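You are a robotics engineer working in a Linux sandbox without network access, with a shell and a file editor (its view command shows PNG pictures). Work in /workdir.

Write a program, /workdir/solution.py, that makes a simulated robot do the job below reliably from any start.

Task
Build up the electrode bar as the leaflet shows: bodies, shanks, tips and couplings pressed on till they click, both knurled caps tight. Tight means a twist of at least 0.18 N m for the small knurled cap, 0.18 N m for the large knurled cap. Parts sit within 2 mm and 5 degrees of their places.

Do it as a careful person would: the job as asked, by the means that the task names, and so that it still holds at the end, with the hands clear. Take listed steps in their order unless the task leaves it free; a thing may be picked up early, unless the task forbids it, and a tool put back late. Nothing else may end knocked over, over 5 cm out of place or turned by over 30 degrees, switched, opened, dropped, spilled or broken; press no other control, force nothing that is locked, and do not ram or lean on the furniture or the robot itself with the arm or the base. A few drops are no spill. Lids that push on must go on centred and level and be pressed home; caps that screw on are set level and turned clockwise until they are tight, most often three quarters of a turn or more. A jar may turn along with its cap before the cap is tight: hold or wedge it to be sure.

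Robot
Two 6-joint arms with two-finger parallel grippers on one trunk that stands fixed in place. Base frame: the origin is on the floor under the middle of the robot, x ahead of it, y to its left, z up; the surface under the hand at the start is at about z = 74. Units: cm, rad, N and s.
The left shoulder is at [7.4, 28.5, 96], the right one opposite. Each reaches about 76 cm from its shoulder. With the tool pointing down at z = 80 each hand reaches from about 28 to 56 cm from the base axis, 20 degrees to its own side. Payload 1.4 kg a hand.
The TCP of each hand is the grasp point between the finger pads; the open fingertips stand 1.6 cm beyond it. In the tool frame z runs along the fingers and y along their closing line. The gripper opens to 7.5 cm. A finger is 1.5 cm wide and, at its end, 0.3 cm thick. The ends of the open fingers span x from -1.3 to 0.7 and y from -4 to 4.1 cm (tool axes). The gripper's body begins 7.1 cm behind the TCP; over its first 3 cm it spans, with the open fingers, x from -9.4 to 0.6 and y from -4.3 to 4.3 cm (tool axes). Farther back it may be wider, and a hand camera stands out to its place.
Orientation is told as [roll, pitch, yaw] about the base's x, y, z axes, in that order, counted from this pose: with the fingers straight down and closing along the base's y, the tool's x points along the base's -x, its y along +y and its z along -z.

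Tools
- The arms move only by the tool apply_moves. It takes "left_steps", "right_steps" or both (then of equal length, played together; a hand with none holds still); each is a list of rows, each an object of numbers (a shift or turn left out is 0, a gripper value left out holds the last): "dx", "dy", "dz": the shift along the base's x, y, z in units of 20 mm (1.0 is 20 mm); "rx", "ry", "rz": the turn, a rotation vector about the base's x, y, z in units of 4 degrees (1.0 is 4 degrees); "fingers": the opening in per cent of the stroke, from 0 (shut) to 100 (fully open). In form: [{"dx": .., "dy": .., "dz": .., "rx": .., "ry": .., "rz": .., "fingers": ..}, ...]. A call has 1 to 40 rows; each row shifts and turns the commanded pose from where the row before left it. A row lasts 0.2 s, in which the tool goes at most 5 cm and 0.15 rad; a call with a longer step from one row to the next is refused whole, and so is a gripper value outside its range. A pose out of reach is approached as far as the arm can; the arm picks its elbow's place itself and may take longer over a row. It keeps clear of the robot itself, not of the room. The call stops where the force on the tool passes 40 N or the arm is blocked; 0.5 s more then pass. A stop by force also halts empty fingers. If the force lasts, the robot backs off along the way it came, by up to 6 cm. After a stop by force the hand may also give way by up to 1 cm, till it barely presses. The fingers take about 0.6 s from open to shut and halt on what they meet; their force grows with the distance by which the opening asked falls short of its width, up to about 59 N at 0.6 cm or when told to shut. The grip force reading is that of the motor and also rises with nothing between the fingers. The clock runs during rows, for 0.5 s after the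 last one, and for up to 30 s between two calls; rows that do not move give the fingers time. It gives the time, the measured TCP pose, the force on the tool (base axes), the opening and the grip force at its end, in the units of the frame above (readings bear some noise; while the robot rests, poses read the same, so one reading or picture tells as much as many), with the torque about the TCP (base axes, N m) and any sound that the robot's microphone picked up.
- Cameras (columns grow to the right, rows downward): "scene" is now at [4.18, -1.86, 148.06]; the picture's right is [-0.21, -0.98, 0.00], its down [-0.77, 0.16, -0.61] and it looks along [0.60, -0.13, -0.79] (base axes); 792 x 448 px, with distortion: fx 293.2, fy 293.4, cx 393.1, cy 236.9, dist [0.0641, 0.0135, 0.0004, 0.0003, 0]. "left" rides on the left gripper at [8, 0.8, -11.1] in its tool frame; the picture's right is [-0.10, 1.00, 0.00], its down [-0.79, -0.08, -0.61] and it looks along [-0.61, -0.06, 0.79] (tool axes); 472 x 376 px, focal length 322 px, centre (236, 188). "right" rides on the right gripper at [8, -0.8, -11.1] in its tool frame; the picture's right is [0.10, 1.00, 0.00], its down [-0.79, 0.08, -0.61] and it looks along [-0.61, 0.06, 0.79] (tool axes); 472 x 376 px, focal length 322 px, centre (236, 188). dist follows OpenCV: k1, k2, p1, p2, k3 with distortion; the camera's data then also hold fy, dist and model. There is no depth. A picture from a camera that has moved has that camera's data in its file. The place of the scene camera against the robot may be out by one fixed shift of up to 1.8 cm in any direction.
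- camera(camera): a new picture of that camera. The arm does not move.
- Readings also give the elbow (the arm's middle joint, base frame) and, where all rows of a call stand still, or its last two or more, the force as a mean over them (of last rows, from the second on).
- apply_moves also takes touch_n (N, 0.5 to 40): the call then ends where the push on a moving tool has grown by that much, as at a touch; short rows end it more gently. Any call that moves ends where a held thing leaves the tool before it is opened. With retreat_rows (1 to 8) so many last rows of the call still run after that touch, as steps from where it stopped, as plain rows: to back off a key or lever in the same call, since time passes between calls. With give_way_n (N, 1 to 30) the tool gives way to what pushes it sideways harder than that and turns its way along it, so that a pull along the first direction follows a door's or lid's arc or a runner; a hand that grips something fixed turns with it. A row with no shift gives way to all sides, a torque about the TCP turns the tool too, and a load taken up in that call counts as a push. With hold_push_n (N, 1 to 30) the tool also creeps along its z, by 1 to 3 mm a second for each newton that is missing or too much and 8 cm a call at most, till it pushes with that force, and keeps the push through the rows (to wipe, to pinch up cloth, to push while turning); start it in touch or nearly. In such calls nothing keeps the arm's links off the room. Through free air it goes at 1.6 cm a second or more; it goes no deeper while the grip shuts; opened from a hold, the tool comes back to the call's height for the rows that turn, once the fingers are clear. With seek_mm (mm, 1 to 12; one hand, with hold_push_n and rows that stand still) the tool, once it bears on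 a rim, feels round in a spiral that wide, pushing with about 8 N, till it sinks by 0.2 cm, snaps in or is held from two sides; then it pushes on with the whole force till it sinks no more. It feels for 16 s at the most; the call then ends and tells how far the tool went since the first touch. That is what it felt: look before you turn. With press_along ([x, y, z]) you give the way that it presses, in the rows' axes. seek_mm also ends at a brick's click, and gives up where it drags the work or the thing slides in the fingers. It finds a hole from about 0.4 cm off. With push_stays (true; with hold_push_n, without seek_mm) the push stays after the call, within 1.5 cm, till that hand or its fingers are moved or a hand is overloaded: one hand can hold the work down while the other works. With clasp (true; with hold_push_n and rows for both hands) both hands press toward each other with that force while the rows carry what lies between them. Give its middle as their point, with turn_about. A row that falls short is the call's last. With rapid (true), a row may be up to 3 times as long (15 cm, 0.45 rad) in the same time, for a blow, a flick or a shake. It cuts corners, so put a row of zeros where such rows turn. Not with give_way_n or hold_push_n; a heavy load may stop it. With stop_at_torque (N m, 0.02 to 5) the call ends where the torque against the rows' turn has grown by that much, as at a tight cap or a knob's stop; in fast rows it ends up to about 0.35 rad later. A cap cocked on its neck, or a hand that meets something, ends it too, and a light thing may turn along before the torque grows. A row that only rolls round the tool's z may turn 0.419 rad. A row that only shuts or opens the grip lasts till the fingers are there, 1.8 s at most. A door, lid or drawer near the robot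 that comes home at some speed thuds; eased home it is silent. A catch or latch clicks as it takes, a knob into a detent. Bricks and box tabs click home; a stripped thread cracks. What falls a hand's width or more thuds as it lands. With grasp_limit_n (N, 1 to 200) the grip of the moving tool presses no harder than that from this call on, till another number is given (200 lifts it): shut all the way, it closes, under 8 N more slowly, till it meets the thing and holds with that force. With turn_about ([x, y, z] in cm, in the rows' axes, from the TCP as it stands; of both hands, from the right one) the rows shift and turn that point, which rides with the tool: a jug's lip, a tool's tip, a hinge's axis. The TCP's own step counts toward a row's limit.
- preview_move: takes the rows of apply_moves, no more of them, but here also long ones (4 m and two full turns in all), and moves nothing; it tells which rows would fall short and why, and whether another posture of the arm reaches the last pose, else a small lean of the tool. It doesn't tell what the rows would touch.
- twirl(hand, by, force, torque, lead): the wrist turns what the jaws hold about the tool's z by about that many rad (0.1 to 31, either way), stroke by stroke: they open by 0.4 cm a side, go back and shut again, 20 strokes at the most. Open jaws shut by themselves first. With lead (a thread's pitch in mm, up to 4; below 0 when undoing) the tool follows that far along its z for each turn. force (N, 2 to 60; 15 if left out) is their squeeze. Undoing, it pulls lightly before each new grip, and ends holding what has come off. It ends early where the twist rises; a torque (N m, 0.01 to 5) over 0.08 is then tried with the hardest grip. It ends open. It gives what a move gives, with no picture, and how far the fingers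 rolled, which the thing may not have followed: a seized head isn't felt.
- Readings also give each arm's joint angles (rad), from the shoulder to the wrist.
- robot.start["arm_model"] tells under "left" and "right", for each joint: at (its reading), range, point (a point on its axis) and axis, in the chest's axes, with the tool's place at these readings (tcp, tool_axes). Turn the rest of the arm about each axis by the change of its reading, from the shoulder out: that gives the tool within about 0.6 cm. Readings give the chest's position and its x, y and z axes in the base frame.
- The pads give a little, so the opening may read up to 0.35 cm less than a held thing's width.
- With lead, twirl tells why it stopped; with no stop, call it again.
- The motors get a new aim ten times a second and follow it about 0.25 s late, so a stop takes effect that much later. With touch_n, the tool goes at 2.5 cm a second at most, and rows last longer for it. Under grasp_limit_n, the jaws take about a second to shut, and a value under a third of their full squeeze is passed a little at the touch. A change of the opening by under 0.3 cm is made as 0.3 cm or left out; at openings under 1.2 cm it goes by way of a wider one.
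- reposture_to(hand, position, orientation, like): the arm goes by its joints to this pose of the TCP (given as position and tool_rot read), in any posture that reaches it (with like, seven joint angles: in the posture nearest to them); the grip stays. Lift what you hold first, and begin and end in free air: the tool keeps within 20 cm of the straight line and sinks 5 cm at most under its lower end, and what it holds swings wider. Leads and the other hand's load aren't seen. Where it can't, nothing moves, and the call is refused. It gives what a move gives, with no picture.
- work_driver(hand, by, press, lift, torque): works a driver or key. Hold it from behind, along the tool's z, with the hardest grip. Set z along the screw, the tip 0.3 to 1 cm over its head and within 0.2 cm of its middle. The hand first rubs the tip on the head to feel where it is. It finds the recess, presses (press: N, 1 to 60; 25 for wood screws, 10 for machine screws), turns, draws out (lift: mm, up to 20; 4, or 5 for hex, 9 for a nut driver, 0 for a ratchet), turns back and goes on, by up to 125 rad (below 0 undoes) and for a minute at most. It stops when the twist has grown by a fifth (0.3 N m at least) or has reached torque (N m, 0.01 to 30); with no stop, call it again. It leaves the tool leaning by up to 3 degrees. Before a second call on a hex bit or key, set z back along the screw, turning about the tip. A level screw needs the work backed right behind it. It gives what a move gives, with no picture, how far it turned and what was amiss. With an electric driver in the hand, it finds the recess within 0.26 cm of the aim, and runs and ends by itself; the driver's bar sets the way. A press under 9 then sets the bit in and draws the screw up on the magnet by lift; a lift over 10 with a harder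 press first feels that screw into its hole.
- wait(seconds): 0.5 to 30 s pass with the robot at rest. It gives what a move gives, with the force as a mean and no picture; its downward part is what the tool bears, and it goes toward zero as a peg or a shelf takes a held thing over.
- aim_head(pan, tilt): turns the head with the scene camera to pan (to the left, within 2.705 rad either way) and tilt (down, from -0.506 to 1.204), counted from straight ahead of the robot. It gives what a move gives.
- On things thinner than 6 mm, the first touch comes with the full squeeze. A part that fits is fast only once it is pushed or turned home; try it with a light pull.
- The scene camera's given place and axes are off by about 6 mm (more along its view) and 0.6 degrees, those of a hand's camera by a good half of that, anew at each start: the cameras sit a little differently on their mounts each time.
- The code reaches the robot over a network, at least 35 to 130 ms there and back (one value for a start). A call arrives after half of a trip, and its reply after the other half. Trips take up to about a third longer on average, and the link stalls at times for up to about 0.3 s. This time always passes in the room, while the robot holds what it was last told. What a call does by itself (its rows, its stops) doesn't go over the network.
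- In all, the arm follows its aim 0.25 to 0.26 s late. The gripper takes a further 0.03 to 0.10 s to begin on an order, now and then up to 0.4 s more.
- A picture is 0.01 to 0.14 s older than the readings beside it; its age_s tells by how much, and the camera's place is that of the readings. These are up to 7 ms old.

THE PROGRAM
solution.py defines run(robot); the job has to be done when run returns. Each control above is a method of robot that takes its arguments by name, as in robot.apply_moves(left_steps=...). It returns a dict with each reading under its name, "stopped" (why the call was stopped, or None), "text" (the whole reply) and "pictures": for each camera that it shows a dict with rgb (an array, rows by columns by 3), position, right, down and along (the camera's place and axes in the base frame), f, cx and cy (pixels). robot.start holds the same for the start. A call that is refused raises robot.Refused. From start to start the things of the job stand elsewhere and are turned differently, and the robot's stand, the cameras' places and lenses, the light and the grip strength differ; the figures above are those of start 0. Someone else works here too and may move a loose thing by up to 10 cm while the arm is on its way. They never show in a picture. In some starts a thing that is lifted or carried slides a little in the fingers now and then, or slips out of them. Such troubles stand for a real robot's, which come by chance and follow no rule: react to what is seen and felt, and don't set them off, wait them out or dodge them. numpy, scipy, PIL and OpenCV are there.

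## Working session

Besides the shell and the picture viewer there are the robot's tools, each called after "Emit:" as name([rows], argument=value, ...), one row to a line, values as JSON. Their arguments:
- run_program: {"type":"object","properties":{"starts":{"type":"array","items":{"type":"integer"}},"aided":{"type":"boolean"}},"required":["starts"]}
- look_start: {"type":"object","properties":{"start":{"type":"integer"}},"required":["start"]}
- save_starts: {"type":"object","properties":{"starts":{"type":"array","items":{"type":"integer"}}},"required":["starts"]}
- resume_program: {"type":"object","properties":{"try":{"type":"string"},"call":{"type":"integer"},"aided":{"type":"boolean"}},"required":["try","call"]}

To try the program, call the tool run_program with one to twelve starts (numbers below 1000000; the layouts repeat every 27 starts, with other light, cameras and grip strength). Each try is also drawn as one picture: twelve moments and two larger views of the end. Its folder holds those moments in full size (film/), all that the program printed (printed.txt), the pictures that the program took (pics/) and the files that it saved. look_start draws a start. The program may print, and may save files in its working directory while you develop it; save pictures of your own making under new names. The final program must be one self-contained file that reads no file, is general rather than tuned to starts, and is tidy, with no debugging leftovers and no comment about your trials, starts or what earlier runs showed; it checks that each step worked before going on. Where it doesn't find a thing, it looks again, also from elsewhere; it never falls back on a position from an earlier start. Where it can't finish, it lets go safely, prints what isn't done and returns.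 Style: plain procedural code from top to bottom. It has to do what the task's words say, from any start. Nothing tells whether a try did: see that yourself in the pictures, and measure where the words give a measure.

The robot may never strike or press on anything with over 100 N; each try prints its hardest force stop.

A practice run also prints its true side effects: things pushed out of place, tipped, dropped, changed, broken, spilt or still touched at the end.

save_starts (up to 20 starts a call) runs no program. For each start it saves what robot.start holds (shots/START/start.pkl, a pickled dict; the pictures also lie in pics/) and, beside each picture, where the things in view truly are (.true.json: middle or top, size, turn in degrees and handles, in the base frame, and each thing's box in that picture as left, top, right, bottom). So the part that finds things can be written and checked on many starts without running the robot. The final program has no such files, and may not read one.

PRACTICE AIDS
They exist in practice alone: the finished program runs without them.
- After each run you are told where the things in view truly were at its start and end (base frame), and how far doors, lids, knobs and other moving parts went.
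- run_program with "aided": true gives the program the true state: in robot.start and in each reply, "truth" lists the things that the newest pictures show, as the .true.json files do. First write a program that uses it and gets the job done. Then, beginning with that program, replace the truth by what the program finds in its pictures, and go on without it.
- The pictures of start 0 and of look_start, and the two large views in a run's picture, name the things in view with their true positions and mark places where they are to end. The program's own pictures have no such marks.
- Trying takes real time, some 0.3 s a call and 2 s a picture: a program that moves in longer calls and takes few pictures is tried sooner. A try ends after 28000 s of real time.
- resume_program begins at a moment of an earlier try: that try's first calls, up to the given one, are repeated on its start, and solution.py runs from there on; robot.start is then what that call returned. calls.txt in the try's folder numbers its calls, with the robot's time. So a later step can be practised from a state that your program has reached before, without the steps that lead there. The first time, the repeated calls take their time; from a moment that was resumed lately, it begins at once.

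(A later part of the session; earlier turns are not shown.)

```bash
cd /workdir && ls && cat src/p1_base.py
```

```text
__pycache__
barfit.py
build.sh
dev.py
dev_survey.py
harness.py
kfit.py
kin.py
mont.py
pics
runs
shots
solution.py
src
start0
tmp
vis.py
"""Builds up the electrode bar: bodies, bushes, pins, caps, tubes, shanks, tips and couplings.

Lengths are in cm and angles in rad. A pose is a pair (position, rotation matrix) in the base frame.
"""
import cv2
import numpy as np
from scipy.spatial.transform import Rotation

# ---------------------------------------------------------------------------------------------- the robot

SIDE = {'left': 1.0, 'right': -1.0}
OTHER = {'left': 'right', 'right': 'left'}
UP = np.array([0.0, 0.0, 1.0])
TOOL_DOWN = np.diag([-1.0, 1.0, -1.0])
JOINT_LOW = np.array([-2.583, -1.535, 0.035, -1.535, 0.035, -2.059])
JOINT_HIGH = np.array([3.019, 2.059, 3.054, 1.535, 3.106, 2.059])
JOINT_PLAY = np.radians([0.13, 0.0, 0.0, 0.0, 0.06, 0.04])
UPPER_ARM, FOREARM, WRIST, FOREARM_BEND = 26.4, 25.22, 7.38, 0.2402
WRIST_TO_TCP = np.array([4.35, 0.0, 16.67])
STROKE = 7.5
TABLE = 74.0

WORLD = {}      # the robot, the bar, the furniture and the parts, as they are known now
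ARM = {}        # for each hand: readings, command, calibration and what it holds


class Trouble(Exception):
    """A step didn't work; the caller may try it again."""


def unit(v):
    return v / np.maximum(np.linalg.norm(v, axis=-1, keepdims=True), 1e-9)


def turn(v):
    return Rotation.from_rotvec(v).as_matrix()


def turn_vector(m):
    return Rotation.from_matrix(m).as_rotvec()


def about(axis, angle):
    """Rotation matrices about a coordinate axis, for one angle or an array of them."""
    angle = np.asarray(angle, float)
    i, j = (axis + 1) % 3, (axis + 2) % 3
    m = np.zeros(angle.shape + (3, 3))
    m[..., axis, axis] = 1
    m[..., i, i] = m[..., j, j] = np.cos(angle)
    m[..., j, i] = np.sin(angle)
    m[..., i, j] = -np.sin(angle)
    return m


def nearest_rotation(m):
    u, _, v = np.linalg.svd(m)
    return u @ v


def axis_frame(axis):
    """A rotation whose z is the given axis."""
    x = unit(np.cross(UP if abs(axis[2]) < 0.9 else [0, 1.0, 0], axis))
    return np.array([x, np.cross(axis, x), axis]).T


def angle_between(a, b):
    return np.arccos(np.clip(np.dot(a, b), -1, 1))


def tool_rotation(yaw, lean=0.0, roll=0.0):
    """Fingers down, turned by yaw, leaning away from the camera's side, then sideways."""
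    return about(2, yaw) @ about(1, -np.asarray(lean)) @ about(0, roll) @ TOOL_DOWN


def chain(hand, q):
    """The tool's pose, and a point and the axis of each joint."""
    s = SIDE[hand]
    plane = about(2, -s * q[0])
    base = np.array([6, 30 * s, 96.0])
    shoulder = base + 2 * plane[:, 0]
    elbow = shoulder + UPPER_ARM * (plane @ about(1, q[1]))[:, 2]
    wrist = elbow + FOREARM * (plane @ about(1, q[1] + q[2] - FOREARM_BEND))[:, 2]
    link = plane @ about(1, q[1] + q[2] + q[3])
    centre = wrist + WRIST * link[:, 2]
    rot = link @ about(0, -s * (q[4] - np.pi / 2)) @ about(2, -s * q[5])
    points = np.array([base, shoulder, elbow, wrist, centre, centre])
    axes = np.array([-s * UP, plane[:, 1], plane[:, 1], plane[:, 1], -s * link[:, 0], -s * rot[:, 2]])
    return centre + rot @ WRIST_TO_TCP, rot, points, axes


def forward(hand, q):
    return chain(hand, q)[:2]


def inverse(hand, pos, rot):
    """Joint angles for one pose or an array of poses, and the reach that is left."""
    s = SIDE[hand]
    d = pos - rot @ WRIST_TO_TCP - [6, 30 * s, 96.0]
    swing = np.arctan2(d[..., 1], d[..., 0])
    m = about(2, -swing) @ rot
    pitch = np.arctan2(m[..., 0, 2], m[..., 2, 2]) % (2 * np.pi)
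    side = -np.arcsin(np.clip(m[..., 1, 2], -1, 1))
    m = about(0, -side) @ about(1, -pitch) @ m
    roll = np.arctan2(m[..., 1, 0], m[..., 0, 0])
    x = np.hypot(d[..., 0], d[..., 1]) - 2 - WRIST * np.sin(pitch)
    z = d[..., 2] - WRIST * np.cos(pitch)
    span = np.hypot(x, z)
    bend = np.arccos(np.clip((span ** 2 - UPPER_ARM ** 2 - FOREARM ** 2) / (2 * UPPER_ARM * FOREARM), -1, 1))
    lift = np.arctan2(x, z) - np.arctan2(FOREARM * np.sin(bend), UPPER_ARM + FOREARM * np.cos(bend))
    elbow = bend + FOREARM_BEND
    q = np.stack(np.broadcast_arrays(-s * swing, lift, elbow, pitch - lift - elbow, np.pi / 2 - s * side, -s * roll), -1)
    return q, UPPER_ARM + FOREARM - span


def ease(hand, pos, rot):
    """How well the arm reaches a pose: below 0 not at all, from 1 on with room to spare."""
    q, spare = inverse(hand, pos, rot)
    room = np.minimum(q - JOINT_LOW, JOINT_HIGH - q) - np.abs(ARM[hand]['offset'])
    room[..., 4] -= 0.25
    room[..., 2] = np.minimum(room[..., 2], 2.85 - q[..., 2])
    return np.minimum((room.min(-1) - 0.04) / 0.2, (spare - 0.7) / 3.0)


# ---------------------------------------------------------------------------------------------- moving

def note(reply):
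    """Keeps the readings of a reply."""
    for hand, arm in ARM.items():
        if hand + '_position' not in reply:
            continue
        rot = Rotation.from_euler('xyz', reply[hand + '_tool_rot']).as_matrix() @ TOOL_DOWN
        arm['read'] = (np.array(reply[hand + '_position'], float), rot)
        q = inverse(hand, *arm['read'])[0]
        arm['slack'] = np.clip(arm['slack'] - (q - arm.get('q', q)), -JOINT_PLAY, JOINT_PLAY)
        arm['q'] = q
        arm['gap'] = reply[hand + '_finger_gap']
        arm['force'] = np.array(reply[hand + '_force'], float)
    return reply


def pose(hand):
    """Where the tool truly is."""
    arm = ARM[hand]
    return forward(hand, arm['q'] + arm['offset'] + arm['slack'])


def as_read(hand, pos, rot):
    """The reading at which the tool is truly at this pose."""
    return forward(hand, inverse(hand, pos, rot)[0] - ARM[hand]['offset'])


def rows_through(hand, poses, gap=None):
    """Rows that lead the command through these poses."""
    rows = []
    for pos, rot in poses:
        last_pos, last_rot = ARM[hand]['command']
        step = np.r_[(pos - last_pos) / 2, np.degrees(turn_vector(rot @ last_rot.T)) / 4]
        rows.append(dict(zip(('dx', 'dy', 'dz', 'rx', 'ry', 'rz'), step.tolist())))
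        if gap is not None:
            rows[-1]['fingers'] = float(np.clip(100 * gap / STROKE, 0, 100))
        ARM[hand]['command'] = (pos, rot)
    return rows


def play(paths, gap=None, **options):
    """Plays a path of commands for each hand named. After a stop the command is where the hand is."""
    count = max(len(path) for path in paths.values())
    for first in range(0, count, 40):
        steps = {hand + '_steps': rows_through(hand, (path + path[-1:] * count)[first:min(first + 40, count)], gap)
                 for hand, path in paths.items()}
        reply = note(WORLD['robot'].apply_moves(**steps, **options))
        if reply['stopped'] or 'out of reach' in reply['text'] or 'hold_push_n' in options:
            for hand in paths:
                ARM[hand]['command'] = ARM[hand]['read']
            break
    return reply


def straight(start, end, step=3.0):
    """The commands along a straight line."""
    spin = turn_vector(end[1] @ start[1].T)
    count = int(max(np.linalg.norm(end[0] - start[0]) / step, np.linalg.norm(spin) / 0.14)) + 1
    return [(start[0] + t * (end[0] - start[0]), turn(t * spin) @ start[1]) for t in np.arange(1, count + 1) / count]


def jointwise(hand, start, end):
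    """The commands along an even movement of the joints."""
    q0, q1 = inverse(hand, *start)[0], inverse(hand, *end)[0]
    fine = [forward(hand, q0 + t * (q1 - q0)) for t in np.linspace(0, 1, 9)]
    longest = max(max(np.linalg.norm(a[0] - b[0]) / 4.3, np.linalg.norm(turn_vector(a[1] @ b[1].T)) / 0.14)
                  for a, b in zip(fine, fine[1:]))
    count = int(8 * longest) + 1
    return [forward(hand, q0 + t * (q1 - q0)) for t in np.arange(1, count + 1) / count]


def corrected(hand, pos, rot):
    """The command that takes the tool to a pose nearby, allowing for how far it trails now."""
    now_pos, now_rot = pose(hand)
    want, here = as_read(hand, pos, rot), as_read(hand, now_pos, now_rot)
    command = ARM[hand]['command']
    return command[0] + want[0] - here[0], want[1] @ here[1].T @ command[1]


def move(hand, pos, rot, gap=None, step=3.0, **options):
    """Moves the tool straight to a pose nearby."""
    return play({hand: straight(ARM[hand]['command'], corrected(hand, pos, rot), step)}, gap, **options)


def set_gap(hand, gap, **options):
    return play({hand: [ARM[hand]['command']] * 2}, gap, **options)
```

```bash
cd /workdir && cat src/p2_cam.py
```

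```text
# ---------------------------------------------------------------------------------------------- pictures

FINGER_OUTLINE = np.array([[-4.54, 0.175, -3.04], [-0.757, -0.02, 1.31], [0.33, 0.01, 1.63], [0.55, 0.28, 1.45],
                           [0.62, 0.754, -1.208], [0.64, 1.733, -3.606]])


def nominal_mount(hand):
    """The pose of a hand's camera in its tool frame, by design."""
    s = SIDE[hand]
    axes = [[-0.0975 * s, 0.9952, 0], [-0.7872, -0.077 * s, -0.6118], [-0.6089, -0.0596 * s, 0.791]]
    return np.array([8.04, 0.79 * s, -11.03]), nearest_rotation(np.array(axes).T)


def make_view(name, picture):
    """A picture with its camera's pose and the state of the hands."""
    axes = nearest_rotation(np.array([picture['right'], picture['down'], picture['along']], float).T)
    view = dict(name=name, pos=np.array(picture['position'], float), rot=axes, f=picture['f'],
                centre=np.array([picture['cx'], picture['cy']]) - 0.5, dist=picture.get('dist'),
                image=cv2.GaussianBlur(picture['rgb'].astype(np.float32), (0, 0), 0.6),
                hands={hand: (arm['q'] + arm['slack'], arm['gap']) for hand, arm in ARM.items()})
    if name in ARM:
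        mount_pos, mount_rot = nominal_mount(name)
        rot = axes @ mount_rot.T
        q = inverse(name, view['pos'] - rot @ mount_pos, rot)[0]
        view['hands'][name] = (q + ARM[name]['slack'], ARM[name]['gap'])
    place_view(view)
    return view


def place_view(view):
    """Sets the hands' and the camera's poses by the present calibration."""
    view['tools'] = {hand: forward(hand, q + ARM[hand]['offset']) for hand, (q, _) in view['hands'].items()}
    if view['name'] in ARM:
        pos, rot = view['tools'][view['name']]
        mount_pos, mount_rot = ARM[view['name']]['mount']
        view['pos'], view['rot'] = pos + rot @ mount_pos, rot @ mount_rot


def photograph(name):
    return make_view(name, WORLD['robot'].camera(camera=name)['pictures'][name])


def project(view, points):
    local = (points - view['pos']) @ view['rot']
    flat = local[..., :2] / np.maximum(local[..., 2:], 0.5)
    if view['dist'] is not None:
        r2 = np.minimum((flat ** 2).sum(-1, keepdims=True), 4)
        flat = flat * (1 + view['dist'][0] * r2 + view['dist'][1] * r2 ** 2)
    return flat * view['f'] + view['centre']


def at_height(view, pixels, height):
    """The points at this height that the pixels show."""
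    bent = flat = (np.asarray(pixels, float) - view['centre']) / view['f']
    for _ in range(0 if view['dist'] is None else 6):
        r2 = (flat ** 2).sum(-1, keepdims=True)
        flat = bent / (1 + view['dist'][0] * r2 + view['dist'][1] * r2 ** 2)
    rays = np.concatenate([flat, np.ones(flat.shape[:-1] + (1,))], -1) @ view['rot'].T
    return view['pos'] + rays * ((height - view['pos'][2]) / np.minimum(rays[..., 2:], -0.02))


def sample(image, pixels):
    grid = pixels.reshape(len(pixels), -1, 2).astype(np.float32)
    values = cv2.remap(image, grid[..., 0], grid[..., 1], cv2.INTER_LINEAR, borderMode=cv2.BORDER_REPLICATE)
    return values.reshape(pixels.shape[:-1] + image.shape[2:])


def unmasked(mask, pixels):
    """Which pixels lie in the picture and off the mask."""
    inside = ((pixels > 2) & (pixels < np.array(mask.shape[::-1]) - 3)).all(-1)
    index = np.rint(pixels * inside[..., None]).astype(int)
    return inside & (mask[index[..., 1], index[..., 0]] == 0)


def paint(mask, view, pieces, value=1):
    """Fills the outlines of convex pieces, each given by its corners."""
    for piece in pieces:
        piece = piece[(piece - view['pos']) @ view['rot'][:, 2] > 1]
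        if len(piece) > 2:
            corners = np.rint(np.clip(project(view, piece), -3000, 3000) * 8).astype(np.int32)
            cv2.fillConvexPoly(mask, cv2.convexHull(corners), value, shift=3)
    return mask


def grown(mask, pixels):
    return cv2.dilate(mask, cv2.getStructuringElement(cv2.MORPH_ELLIPSE, (2 * pixels + 1,) * 2))


def box_corners(low, high):
    return np.array([[x, y, z] for x in (low[0], high[0]) for y in (low[1], high[1]) for z in (low[2], high[2])], float)


def hand_pieces(gap, with_camera):
    """The gripper as convex pieces in its tool frame."""
    tip = np.array([[0.45, 0, 1.6], [-0.65, 0, 1.6], [0.45, 0.3, 1.6], [-0.65, 0.3, 1.6]])
    knee = np.array([[0.62, 0, -1.2], [-3.1, 0, -1.2], [0.62, 0.76, -1.2], [-3.1, 0.76, -1.2]])
    root = np.array([[0.7, 0, -5.8], [-7.4, 0, -5.8], [0.7, 2.7, -5.8], [-7.4, 2.7, -5.8]])
    foot = box_corners((-9.4, 0, -9), (0.3, 2.7, -7.2))
    pieces = [(np.vstack(pair) + [0, gap / 2, 0]) * [1, s, 1]
              for pair in ((tip, knee), (knee, root), (root, foot)) for s in (1, -1)]
    pieces += [box_corners((-9.4, -5.2, -11), (0.3, 5.2, -7.2)), box_corners((-9.4, -3.3, -9), (0.9, 3.3, -6.5))]
    if with_camera:
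        pieces += [box_corners((-7.6, -3.2, -27), (-1.1, 3.2, -11)), box_corners((-1, -1, -12), (8, 1, -10)),
                   box_corners((6, -2.8, -14.5), (11, 2.8, -9.5))]
    return pieces


def arm_mask(view, margin=2):
    """The pixels that show the robot."""
    mask = np.zeros(view['image'].shape[:2], np.uint8)
    for hand, (q, gap) in view['hands'].items():
        pos, rot = view['tools'][hand]
        paint(mask, view, [pos + piece @ rot.T for piece in hand_pieces(gap, hand != view['name'])])
        if hand != view['name']:
            joints = chain(hand, q + ARM[hand]['offset'])[2]
            cube = box_corners((-4.5,) * 3, (4.5,) * 3)
            paint(mask, view, [np.vstack([a + cube, b + cube]) for a, b in zip(joints[1:4], joints[2:5])])
    return grown(mask, margin)


def edge_normals(view, points, along, outward):
    """Where edge points lie in the picture, and their outward normals there."""
    pixels = project(view, points)
    normals = unit((project(view, points + 0.01 * along) - pixels)[:, ::-1] * [1, -1])
    return pixels, normals * np.sign(((project(view, points + 0.01 * outward) - pixels) * normals).sum(1))[:, None]


def find_edges(image, pixels, normals, reach, polarity):
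    """How far along each normal the best edge lies, and its strength. The colour must change by the polarity."""
    offsets = np.arange(-reach - 1, reach + 1.01, 0.5)
    line = pixels[:, None] + offsets[:, None] * normals[:, None]
    aside = (normals[:, ::-1] * [1, -1])[:, None]
    profile = (sample(image, line) + sample(image, line + aside) + sample(image, line - aside)) / 3
    change, offsets = profile[:, 2:] - profile[:, :-2], offsets[1:-1]
    size = np.linalg.norm(change, axis=2) * ((change * polarity[:, None]).sum(2) >= 0)
    peaks = np.zeros_like(size)
    peaks[:, 1:-1] = size[:, 1:-1] * (size[:, 1:-1] >= size[:, 2:]) * (size[:, 1:-1] > size[:, :-2])
    best = np.argmax(np.minimum(peaks, 25) * np.exp(-(offsets / reach) ** 2), 1).clip(1, len(offsets) - 2)
    a, b, c = (size[np.arange(len(best)), best + i] for i in (-1, 0, 1))
    return offsets[best] + 0.25 * np.clip((a - c) / np.minimum(a - 2 * b + c, -1e-3), -1, 1), peaks[np.arange(len(best)), best]


def edge_slopes(view, points, normals, pivot):
    """How far edge points move along their normals as they are shifted, or turned about the pivot."""
    local = (points - view['pos']) @ view['rot']
    depth = local[:, 2:]
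    slope = np.hstack([normals, -(normals * local[:, :2]).sum(1, keepdims=True) / depth]) * view['f'] / depth @ view['rot'].T
    return np.hstack([slope, np.cross(points - pivot, slope)])


def robust_step(slopes, shifts, strengths, reach, prior, so_far):
    """The change of the unknowns that suits most edges, its information matrix and the share of edges that agree."""
    step = np.zeros(slopes.shape[1])
    trust = np.minimum(strengths / 12, 1) * (strengths > 3)
    for scale in np.maximum(np.array([0.5, 0.3, 0.15, 0.15]) * reach, 0.5):
        weights = 0.2 * trust / (1 + ((shifts - slopes @ step) / scale) ** 2) ** 2 / scale ** 2
        information = slopes.T @ (slopes * weights[:, None])
        step = np.linalg.solve(information + prior, slopes.T @ (weights * shifts) - prior @ so_far)
    return step, information, np.mean((np.abs(shifts - slopes @ step) < 0.9) & (strengths > 3))


def spread(*sigmas):
    return np.diag(1 / np.array(sigmas, float) ** 2)


def fit_mount(hand, views):
    """Finds how the camera sits on the hand, from where its pictures show the fingers."""
    counts = (14, 4, 2, 7, 12)
    line = np.vstack([a + (b - a) * (np.arange(n)[:, None] + 0.5) / n
                      for a, b, n in zip(FINGER_OUTLINE, FINGER_OUTLINE[1:], counts)])
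    along = np.repeat(np.diff(FINGER_OUTLINE, axis=0), counts, axis=0)
    inner = np.arange(len(line)) < sum(counts[:2])
    nominal = nominal_mount(hand)

    def finger_edges(view, mount):
        gap = view['hands'][hand][1]
        seen = ~inner | (gap > 2.5)
        camera = dict(view, pos=mount[0], rot=mount[1])
        for s in (1, -1):
            points = (line[seen] + [0, gap / 2, 0]) * [1, s, 1]
            pixels = project(camera, points)
            ahead = project(camera, points + 0.01 * along[seen] * [1, s, 1]) - pixels
            yield camera, points, pixels, unit(ahead[:, ::-1] * [s, -s])

    shifts = np.stack(np.meshgrid(*[np.arange(-0.9, 0.91, 0.1)] * 3), -1).reshape(-1, 3)
    score = -8 * (shifts ** 2).sum(1)
    for view in views:
        bright = np.log(view['image'].sum(2) + 20)
        for camera, points, _, normals in finger_edges(view, nominal):
            pixels = project(camera, points - shifts[:, None])
            score += np.clip(sample(bright, pixels + 2 * normals) - sample(bright, pixels - 2 * normals), -0.3, 0.3).sum(1)
    mount = (nominal[0] + shifts[np.argmax(score)], nominal[1])
    for reach in (4, 3, 2, 2):
        found = [(-edge_slopes(camera, points, normals, mount[0]),
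                  *find_edges(view['image'], pixels, normals, reach, np.ones((len(points), 3))))
                 for view in views for camera, points, pixels, normals in finger_edges(view, mount)]
        so_far = np.r_[mount[0] - nominal[0], turn_vector(mount[1] @ nominal[1].T)]
        step, information, _ = robust_step(*map(np.concatenate, zip(*found)), reach, spread(.3, .3, .3, .004, .004, .004), so_far)
        mount = (mount[0] + step[:3], turn(step[3:]) @ mount[1])
    ARM[hand]['mount'] = mount
    ARM[hand]['mount seen'] = (so_far + step, information + spread(.3, .3, .3, .004, .004, .004))


# ---------------------------------------------------------------------------------------------- the bar

BAR_HALF = np.array([2.4, 15.66])
BAR_TOP = 4.2
PLATE_HALF = np.array([4.83, 16.52])
PLATE_TOP = 0.8
HOLES = {'IN': (13.8, 0.5), 'LONG': (9.2, 0.81), 'SMALL': (3.2, 0.81),
         'LARGE': (-3.2, 0.81), 'SHORT': (-9.2, 0.81), 'OUT': (-13.8, 0.5)}


def bar_edge_table():
    """Points on the bar's edges, each with its direction, outward side, face and colour change."""
    rows = []

    def add(a, b, outward, face, polarity):
        a, b = np.array(a, float), np.array(b, float)
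        count = max(2, round(np.linalg.norm(b - a) / 0.5))
        rows.extend((a + (b - a) * (i + 0.5) / count, unit(b - a), outward, face, polarity) for i in range(count))

    for half, z, on_top, polarity in ((BAR_HALF, BAR_TOP, True, (-1, 0, 0)), (BAR_HALF, PLATE_TOP, False, (-1, 0.5, 0.5)),
                                      (PLATE_HALF, PLATE_TOP, True, (0, 0, 0))):
        x, y = half
        for s in (1, -1):
            add((s * x, -y, z), (s * x, y, z), (s, 0, 0), UP if on_top else (s, 0, 0), polarity)
            add((-x, s * y, z), (x, s * y, z), (0, s, 0), UP if on_top else (0, s, 0), polarity)
    for y, radius in HOLES.values():
        for angle in np.arange(16) * np.pi / 8:
            out = np.array([np.cos(angle), np.sin(angle), 0])
            rows.append(([0, y, BAR_TOP] + radius * out, np.cross(UP, out), out, UP, (0, 0, 0)))
        for s in (1, -1) if radius > 0.6 else ():
            x, z = -BAR_HALF[0], 3.24 + 0.69 * s
            add((x, y - 1.83, z), (x, y + 1.83, z), (0, 0, s), (-1, 0, 0), (0, -1, -1))
            add((x, y + 1.83 * s, 2.55), (x, y + 1.83 * s, 3.93), (0, s, 0), (-1, 0, 0), (0, -1, -1))
    return np.array([[np.array(v, float) for v in row] for row in rows]).transpose(1, 0, 2)


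BAR_EDGES = bar_edge_table()


def hidden_by_box(points, eye, low, high):
    rays = np.where(np.abs(eye - points) < 1e-9, 1e-9, eye - points)
    a, b = (low - points) / rays, (high - points) / rays
    enter, leave = np.minimum(a, b).max(-1), np.maximum(a, b).min(-1)
    return (leave > enter) & (leave > 0) & (enter < 1)


def copper_evidence(view):
    """For each pixel, from -1 to 1: is it redder than the bench and the robot?"""
    log = np.log(view['image'] + 8)
    return np.clip((log[..., 0] - log[..., 1] - 0.15) * 6, -1, 1)


def camera_on_bar(view):
    """The view with its camera's pose in the bar's frame."""
    pos, rot = WORLD['bar']
    return dict(view, pos=rot.T @ (view['pos'] - pos), rot=rot.T @ view['rot'])


def aim_at_bar(camera, mask):
    """Turns an uncalibrated camera till the bar's outline covers the copper in its picture."""
    copper = cv2.resize(copper_evidence(camera) * (mask == 0), None, fx=0.25, fy=0.25, interpolation=cv2.INTER_AREA)
    corners = box_corners((*-BAR_HALF, PLATE_TOP), (*BAR_HALF, BAR_TOP))
    turns = np.stack(np.meshgrid(np.arange(-9, 10), np.arange(-9, 10), np.arange(-8, 9, 2)), -1).reshape(-1, 3)
    rots = camera['rot'] @ turn(np.radians(turns))
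    scores = -0.3 * (turns ** 2).sum(1)
    for i, rot in enumerate(rots):
        outline = cv2.convexHull((4 * (project(dict(camera, rot=rot), corners) - 1.5)).astype(np.int32))
        scores[i] += (copper * cv2.fillConvexPoly(np.zeros(copper.shape, np.uint8), outline, 1, shift=4)).sum()
    camera['rot'] = rots[np.argmax(scores)]


def fit_bar(camera, mask, reaches, prior):
    """Moves a camera, given in the bar's frame, till the bar's edges fit. Gives the agreement and the information."""
    points, along, outward, faces, polarity = BAR_EDGES
    start = camera['pos'], camera['rot']
    for reach in reaches:
        pixels, normals = edge_normals(camera, points, along, outward)
        seen = (unit(camera['pos'] - points) * faces).sum(1) > 0.2
        seen &= ~hidden_by_box(points, camera['pos'], np.r_[0.02 - BAR_HALF, 0], np.r_[BAR_HALF, BAR_TOP] - 0.02)
        seen &= unmasked(mask, pixels) & ((points - camera['pos']) @ camera['rot'][:, 2] > 3)
        if seen.sum() < 30:
            return 0.0, None
        shifts, strengths = find_edges(camera['image'], pixels[seen], normals[seen], reach, polarity[seen])
        so_far = np.r_[camera['pos'] - start[0], turn_vector(camera['rot'] @ start[1].T)]
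        slopes = -edge_slopes(camera, points[seen], normals[seen], camera['pos'])
        step, information, agreement = robust_step(slopes, shifts, strengths, reach, prior, so_far)
        camera['pos'], camera['rot'] = camera['pos'] + step[:3], turn(step[3:]) @ camera['rot']
    return agreement, information


def top_view(view, channel, height, cell):
    """A channel of the picture laid out as a map of the bench at this height, and the place of each cell."""
    x, y = np.meshgrid(np.arange(22, 100, cell), np.arange(-80, 65, cell), indexing='ij')
    places = np.stack([x, y, np.full(x.shape, float(height))], -1)
    pixels = project(view, places)
    return sample(channel.astype(np.float32), pixels) * unmasked(arm_mask(view), pixels), places


def best_rectangle(evidence, places, half, yaws):
    """The middle and the yaw of the rectangle that covers most evidence on a map, and the share that it covers."""
    cell = places[1, 0, 0] - places[0, 0, 0]
    reach = int(np.hypot(*half) / cell) + 1
    grid = np.stack(np.meshgrid(*[np.arange(-reach, reach + 1) * cell] * 2, indexing='ij'), -1)
    best = (-np.inf,)
    for yaw in yaws:
        kernel = (np.abs(grid @ about(2, yaw)[:2, :2]) < half).all(-1).astype(np.float32)
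        cover = cv2.filter2D(evidence.astype(np.float32), -1, kernel / kernel.sum(), borderType=cv2.BORDER_CONSTANT)
        index = np.unravel_index(np.argmax(cover), cover.shape)
        best = max(best, (cover[index], yaw, tuple(places[index][:2])))
    return np.array(best[2]), best[1], best[0]


def find_bar(view):
    """Finds the bar in a picture from the head."""
    evidence, places = top_view(view, copper_evidence(view), TABLE + BAR_TOP - 1, 0.4)
    middle, yaw, share = best_rectangle(evidence, places, BAR_HALF, np.radians(np.arange(-60, 61, 2)))
    if share < 0.5:
        raise Trouble("the bar isn't in view")
    WORLD['bar'] = (np.r_[middle, TABLE], about(2, yaw))


def calibrate():
    """Fits the bar's pose, the joints' offsets and the cameras' mounts to all sightings of the bar."""
    hands = list(ARM)
    for _ in range(3):
        bar_pos, bar_rot = WORLD['bar']
        matrix, vector = np.zeros((28, 28)), np.zeros(28)
        matrix[:4, :4] = spread(3, 3, 0.2, 0.1)
        vector[2] = (TABLE - bar_pos[2]) * matrix[2, 2]
        for i, hand in enumerate(hands):
            arm, nominal, first = ARM[hand], nominal_mount(hand), 4 + 12 * i
            joints, mount = slice(first, first + 6), slice(first + 6, first + 12)
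            seen, information = arm['mount seen']
            matrix[joints, joints] = spread(0.04, 0.015, 0.02, 0.05, 0.05, 0.05)
            vector[joints] = -matrix[joints, joints] @ arm['offset']
            matrix[mount, mount] = information
            vector[mount] = information @ (seen - np.r_[arm['mount'][0] - nominal[0], turn_vector(arm['mount'][1] @ nominal[1].T)])
            for q, camera_pos, camera_rot, covariance in arm['sightings']:
                pos, rot, points, axes = chain(hand, q + arm['offset'])
                eye = pos + rot @ arm['mount'][0]
                measured = bar_pos + bar_rot @ camera_pos
                error = np.r_[measured - eye, turn_vector(bar_rot @ camera_rot @ (rot @ arm['mount'][1]).T)]
                slopes = np.zeros((6, 28))
                slopes[:3, :3] = -np.eye(3)
                slopes[:, 3] = -np.r_[np.cross(UP, measured - bar_pos), UP]
                slopes[:, joints] = np.hstack([np.cross(axes, eye - points), axes]).T
                slopes[:, mount] = np.kron(np.eye(2), rot)
                both = np.kron(np.eye(2), bar_rot)
                weight = np.linalg.inv(both @ covariance @ both.T + np.diag([0.06 ** 2] * 3 + [0.0025 ** 2] * 3))
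                weight /= 1 + (error @ weight @ error / 20 if arm['calibrated'] else 0)
                matrix += slopes.T @ weight @ slopes
                vector += slopes.T @ weight @ error
        step = np.linalg.solve(matrix, vector)
        WORLD['bar'] = (bar_pos + step[:3], about(2, step[3]) @ bar_rot)
        for hand, change in zip(hands, step[4:].reshape(2, 12)):
            arm = ARM[hand]
            arm['offset'] = arm['offset'] + change[:6]
            arm['mount'] = (arm['mount'][0] + change[6:9], turn(change[9:]) @ arm['mount'][1])


def sight_bar(view, mask):
    """Measures a hand camera's pose against the bar and keeps the sighting. Gives that camera, or None."""
    arm = ARM[view['name']]
    camera = camera_on_bar(view)
    if arm['calibrated']:
        agreement, information = fit_bar(camera, mask, (8, 5, 3, 2, 2), spread(.5, .5, .5, .02, .02, .02))
    else:
        aim_at_bar(camera, mask)
        agreement, information = fit_bar(camera, mask, (12, 10, 8, 6, 4, 3, 2, 2), spread(1.5, 1.5, 1.5, .1, .1, .1))
    if agreement < 0.68:
        return None
    covariance = np.linalg.inv(information + spread(2, 2, 2, .2, .2, .2))
    arm['sightings'].append((view['hands'][view['name']][0], camera['pos'], camera['rot'], covariance))
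    return camera
```

```bash
cd /workdir && cat harness.py build.sh dev_survey.py mont.py
```

```text
def run(robot):
    import sys, pickle, time, traceback
    np.set_printoptions(precision=2, suppress=True, linewidth=200)
    real = sys.stdout; sys.stdout = open('out.txt', 'w', buffering=1); t0 = time.time()
    f = open('log.pkl', 'wb'); pickle.dump(('start', {}, robot.start), f)
    class Proxy:
        Refused = robot.Refused; start = robot.start; n = 0; truth = robot.start.get('truth'); t = 0
        def __getattr__(s, name):
            def g(**k):
                r = getattr(robot, name)(**k); s.n += 1
                pickle.dump((name, k, r), f); f.flush()
                if r.get('truth'): s.truth = r['truth']
                s.t = r.get('time', s.t)
                ex = [l for l in r['text'].split('\n') if not l.startswith(('time', 'left_', 'right_', 'chest', 'head', 'left joints', 'right joints', 'taken'))]
                if ex: print(f'   !! #{s.n} t={s.t}', name, {a: b for a, b in k.items() if 'steps' not in a}, ex)
                return r
            return g
    try:
        main(Proxy())
    except Exception:
        print(traceback.format_exc()); print('CRASH', file=real)
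    print('real', round(time.time() - t0), 'cpu', round(time.process_time())); sys.stdout = real
#!/bin/bash
# build.sh [devfile]: with a devfile, the dev harness is appended
cd /workdir
if [ -n "$1" ]; then cat src/p*.py | sed 's/^def run(robot)/def main(robot)/' > solution.py; [ "$1" != - ] && cat "$@" >> solution.py; cat harness.py >> solution.py; else cat src/p*.py > solution.py; fi
python3 -c "import ast;ast.parse(open('solution.py').read())" && wc -l solution.py


def viewpoint(hand, target, distance, direction):
    yaw, lean, roll = [a.ravel() for a in np.meshgrid(np.radians(np.arange(-150, 151, 10)), np.radians(np.arange(-20, 51, 5)), np.radians([-20, -10, 0, 10, 20]))]
    rots = tool_rotation(yaw, lean, roll)
    rays = rots @ unit(np.array([-0.38, 0, 0.92]))
    places = target - distance * rays - rots @ nominal_mount(hand)[0]
    cost = np.arccos(np.clip(rays @ unit(np.array(direction, float)), -1, 1)) + 0.3 * np.abs(roll) + 0.2 * np.abs(lean) + 0.03*np.abs(yaw)
    cost += 100 * (ease(hand, places, rots) < 0.3) + 100 * (places[:, 2] < 90) + 100 * (places[:, 0] > 54)+ 100 * (places[:, 0] < 22)
    i = np.argmin(cost)
    return (places[i], rots[i]) if cost[i] < 50 else None

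def swing(hand, pos, rot, gap=None):
    return play({hand: jointwise(hand, ARM[hand]['command'], as_read(hand, pos, rot))}, gap)

def begin(robot):
    WORLD['robot'] = robot
    for hand in SIDE:
        ARM[hand] = dict(offset=np.zeros(6), slack=np.zeros(6), mount=nominal_mount(hand), sightings=[], calibrated=False, held=None)
    note(robot.start)
    for hand in SIDE:
        ARM[hand]['command'] = ARM[hand]['read']
        fit_mount(hand, [make_view(hand, robot.start['pictures'][hand])])
def park(hand): return np.array([20, 48 * SIDE[hand], 100.]), tool_rotation(0.5 * SIDE[hand])
def main(robot):
    begin(robot)
    play({h: jointwise(h, ARM[h]['command'], park(h)) for h in SIDE})
    note(robot.aim_head(pan=-0.1, tilt=0.98))
    scene = photograph('scene'); find_bar(scene); print('bar', WORLD['bar'][0], turn_vector(WORLD['bar'][1]))
    for hand in ('right', 'left'):
        s = SIDE[hand]; views = []
        for y, dist, d, gap in ((5 * s, 30, (.45, 0, -.9), 7.5), (7 * s, 27, (.3, -.6 * s, -.8), 0), (8 * s, 26, (.35, .5 * s, -.8), 0), (2 * s, 26, (.8, -.3 * s, -.6), 3.5)):
            bp, br = WORLD['bar']
            v = viewpoint(hand, bp + br @ [0, y, 3], dist, d)
            if v is None: print('no view'); continue
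            swing(hand, *v, gap); set_gap(hand, gap); view = photograph(hand); views.append(view)
            cam = sight_bar(view, arm_mask(view, 6)); calibrate()
            print(hand, cam is not None, np.degrees(ARM[hand]['offset']), WORLD['bar'][0])
        fit_mount(hand, views); ARM[hand]['calibrated'] = True; calibrate()
        for x, y in ((36, 12), (36, 42), (58, 45), (64, 18)):
            v = viewpoint(hand, np.array([x, -7 + y * s, 75.]), 36, (.2, 0, -1))
            if v is None: print('no view'); continue
            swing(hand, *v, 0); photograph(hand)
        swing(hand, *park(hand))
    for h in SIDE: print(h, np.degrees(ARM[h]['offset']), ARM[h]['mount'][0])
    print('bar', WORLD['bar'][0], np.degrees(turn_vector(WORLD['bar'][1])))
import sys,cv2,numpy as np
# usage: mont.py out cols scale rot files...
out,cols,sc,rot=sys.argv[1],int(sys.argv[2]),float(sys.argv[3]),int(sys.argv[4])
ims=[]
for f in sys.argv[5:]:
    im=cv2.imread(f)
    if rot and 'scene' not in f: im=im[::-1,::-1]
    im=cv2.resize(im,None,fx=sc,fy=sc,interpolation=cv2.INTER_CUBIC if sc>=1 else cv2.INTER_AREA)
    cv2.putText(im,f.split('/')[-1][:-4],(4,14),0,0.5,(0,255,255),1)
    ims.append(im)
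H=max(i.shape[0] for i in ims);W=max(i.shape[1] for i in ims)
ims=[np.pad(i,((0,H-i.shape[0]),(0,W-i.shape[1]),(0,0))) for i in ims]
while len(ims)%cols: ims.append(ims[0]*0)
cv2.imwrite(out,np.vstack([np.hstack(ims[i:i+cols]) for i in range(0,len(ims),cols)]))
```

View /workdir/start0/pics/000_scene.png

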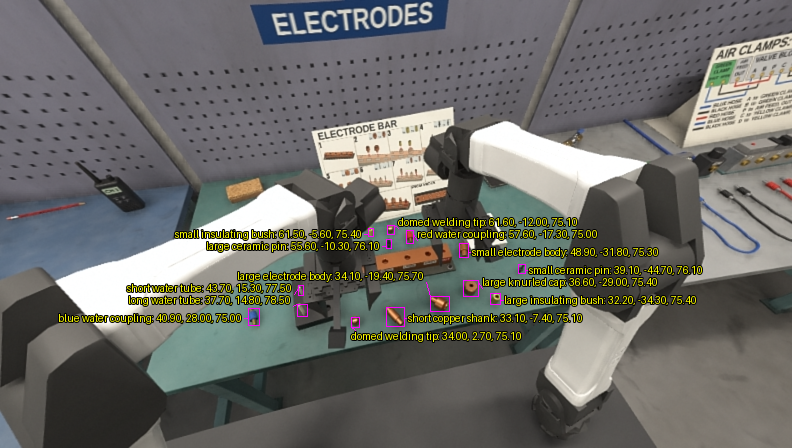

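```bash
cd /workdir && cat shots/0/pics/000_scene.true.json | head -c 3500; echo; ls runs runs/008_start1 runs/008_start1/pics; cat runs/008_start2/out.txt
```

```text
{"time_s": 0.0, "things": [{"name": "long water tube", "centre": [37.7, 14.8, 78.5], "size": [0.7, 0.7, 7.8], "yaw": -85.0, "tilt": 0, "foot_top_z": [74.6, 82.4], "box": [297, 304, 307, 316]}, {"name": "short water tube", "centre": [43.7, 15.3, 77.5], "size": [0.7, 0.7, 5.8], "yaw": -85.0, "tilt": 0, "foot_top_z": [74.6, 80.4], "box": [298, 285, 303, 295]}, {"name": "small insulating bush", "centre": [61.5, -5.6, 75.4], "size": [1.4, 1.4, 2.8], "yaw": 77.0, "tilt": 0, "foot_top_z": [74.0, 76.8], "box": [368, 228, 373, 236]}, {"name": "small ceramic pin", "centre": [39.1, -44.7, 76.1], "size": [1.3, 1.3, 4.2], "yaw": -174.0, "tilt": 0, "foot_top_z": [74.0, 78.2], "box": [518, 264, 525, 273]}, {"name": "large insulating bush", "centre": [32.2, -34.3, 75.4], "size": [1.8, 1.8, 2.8], "yaw": 87.0, "tilt": 0, "foot_top_z": [74.0, 76.8], "box": [490, 293, 500, 304]}, {"name": "large ceramic pin", "centre": [55.6, -10.3, 76.1], "size": [1.7, 1.7, 4.2], "yaw": -76.0, "tilt": 0, "foot_top_z": [74.0, 78.2], "box": [386, 239, 391, 248]}, {"name": "long copper shank", "centre": [52.4, -0.3, 75.9], "size": [2.2, 2.2, 7.6], "yaw": -21.0, "tilt": 90, "foot_top_z": [74.5, 77.2]}, {"name": "domed welding tip", "centre": [61.6, -12.0, 75.1], "size": [2.0, 2.0, 2.3], "yaw": -58.0, "tilt": 0, "foot_top_z": [74.0, 76.3], "box": [387, 225, 394, 234]}, {"name": "short copper shank", "centre": [33.1, -7.4, 75.1], "size": [2.2, 2.2, 5.6], "yaw": -151.0, "tilt": 90, "foot_top_z": [74.0, 76.2], "box": [386, 307, 404, 326]}, {"name": "domed welding tip", "centre": [34.0, 2.7, 75.1], "size": [2.0, 2.0, 2.3], "yaw": 167.0, "tilt": 0, "foot_top_z":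 [74.0, 76.3], "box": [351, 317, 359, 327]}, {"name": "small electrode body", "centre": [48.9, -31.8, 75.3], "size": [2.6, 2.6, 4.4], "yaw": -104.0, "tilt": 90, "foot_top_z": [73.5, 77.1], "box": [459, 243, 468, 257]}, {"name": "small knurled cap", "centre": [58.8, -25.6, 75.4], "size": [2.6, 2.6, 2.8], "yaw": 68.0, "tilt": 0, "foot_top_z": [74.0, 76.8]}, {"name": "large electrode body", "centre": [34.1, -19.4, 75.7], "size": [3.4, 3.4, 4.4], "yaw": 45.0, "tilt": 90, "foot_top_z": [74.0, 77.4], "box": [430, 296, 449, 311]}, {"name": "large knurled cap", "centre": [36.6, -29.0, 75.4], "size": [3.4, 3.4, 2.8], "yaw": -97.0, "tilt": 0, "foot_top_z": [74.0, 76.8], "box": [463, 280, 478, 296]}, {"name": "blue water coupling", "centre": [40.9, 28.0, 75.0], "size": [2.0, 2.0, 4.8], "yaw": -164.0, "tilt": 90, "foot_top_z": [74.0, 76.0], "box": [248, 308, 259, 325]}, {"name": "red water coupling", "centre": [57.6, -17.3, 75.0], "size": [2.0, 2.0, 4.8], "yaw": 178.0, "tilt": 90, "foot_top_z": [74.0, 76.0], "box": [406, 230, 413, 243]}]}
runs:
002_start1
003_start0
004_start0
006_start0
006_start27
006_start54
007_start0
008_start1
008_start2

runs/008_start1:
calls.txt
film
film.png
log.pkl
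out.txt
pics
printed.txt
solution.py

runs/008_start1/pics:
000_left.json
000_left.png
000_right.json
000_right.png
000_scene.json
000_scene.png
003_scene.json
003_scene.png
006_right.json
006_right.png
010_right.json
010_right.png
014_right.json
014_right.png
017_right.json
017_right.png
019_right.json
019_right.png
022_right.json
022_right.png
025_right.json
025_right.png
027_right.json
027_right.png
033_left.json
033_left.png
037_left.json
037_left.png
041_left.json
041_left.png
044_left.json
044_left.png
046_left.json
046_left.png
049_left.json
049_left.png
051_left.json
051_left.png
054_left.json
054_left.png
bar [ 48.4 -10.4  74. ] [ 0.    0.   -0.03]
right True [-0.03  0.02  0.08  0.96  0.59 -0.05] [ 47.64 -11.2   74.  ]
right True [-0.02  0.02  0.06  0.93  0.54 -1.54] [ 47.54 -11.17  74.  ]
right True [-0.06  0.01  0.15  0.73  0.7  -0.04] [ 47.7  -11.16  73.97]
right True [-0.1  -0.08  0.3   0.74  0.74 -0.07] [ 47.63 -11.22  73.96]
left False [0. 0. 0. 0. 0. 0.] [ 47.64 -11.21  73.97]
left True [1.83 0.55 0.41 0.   3.02 2.6 ] [ 47.3  -10.36  73.98]
left True [ 0.9   0.46  0.81 -0.43  2.5   0.22] [ 47.69 -10.79  73.81]
no view
left [0.97 0.27 0.48 0.07 2.61 0.58] [  8.08   0.99 -10.67]
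right [ 0.02 -0.05  0.28  0.68  0.72  0.36] [  8.03  -0.82 -11.02]
bar [ 47.68 -11.1   73.92] [ 0.    0.   -0.18]
real 49 cpu 2
```

```bash
cd /workdir && ls runs/008_start2/pics/*.png && python3 mont.py tmp/m.png 4 0.8 1 $(ls runs/008_start2/pics/0[0-9][0-9]_{right,left}.png | grep -v 000_ | sort)
```

```text
runs/008_start2/pics/000_left.png
runs/008_start2/pics/000_right.png
runs/008_start2/pics/000_scene.png
runs/008_start2/pics/003_scene.png
runs/008_start2/pics/006_right.png
runs/008_start2/pics/010_right.png
runs/008_start2/pics/014_right.png
runs/008_start2/pics/017_right.png
runs/008_start2/pics/019_right.png
runs/008_start2/pics/022_right.png
runs/008_start2/pics/024_right.png
runs/008_start2/pics/026_right.png
runs/008_start2/pics/032_left.png
runs/008_start2/pics/036_left.png
runs/008_start2/pics/040_left.png
runs/008_start2/pics/042_left.png
runs/008_start2/pics/044_left.png
runs/008_start2/pics/047_left.png
runs/008_start2/pics/049_left.png
```

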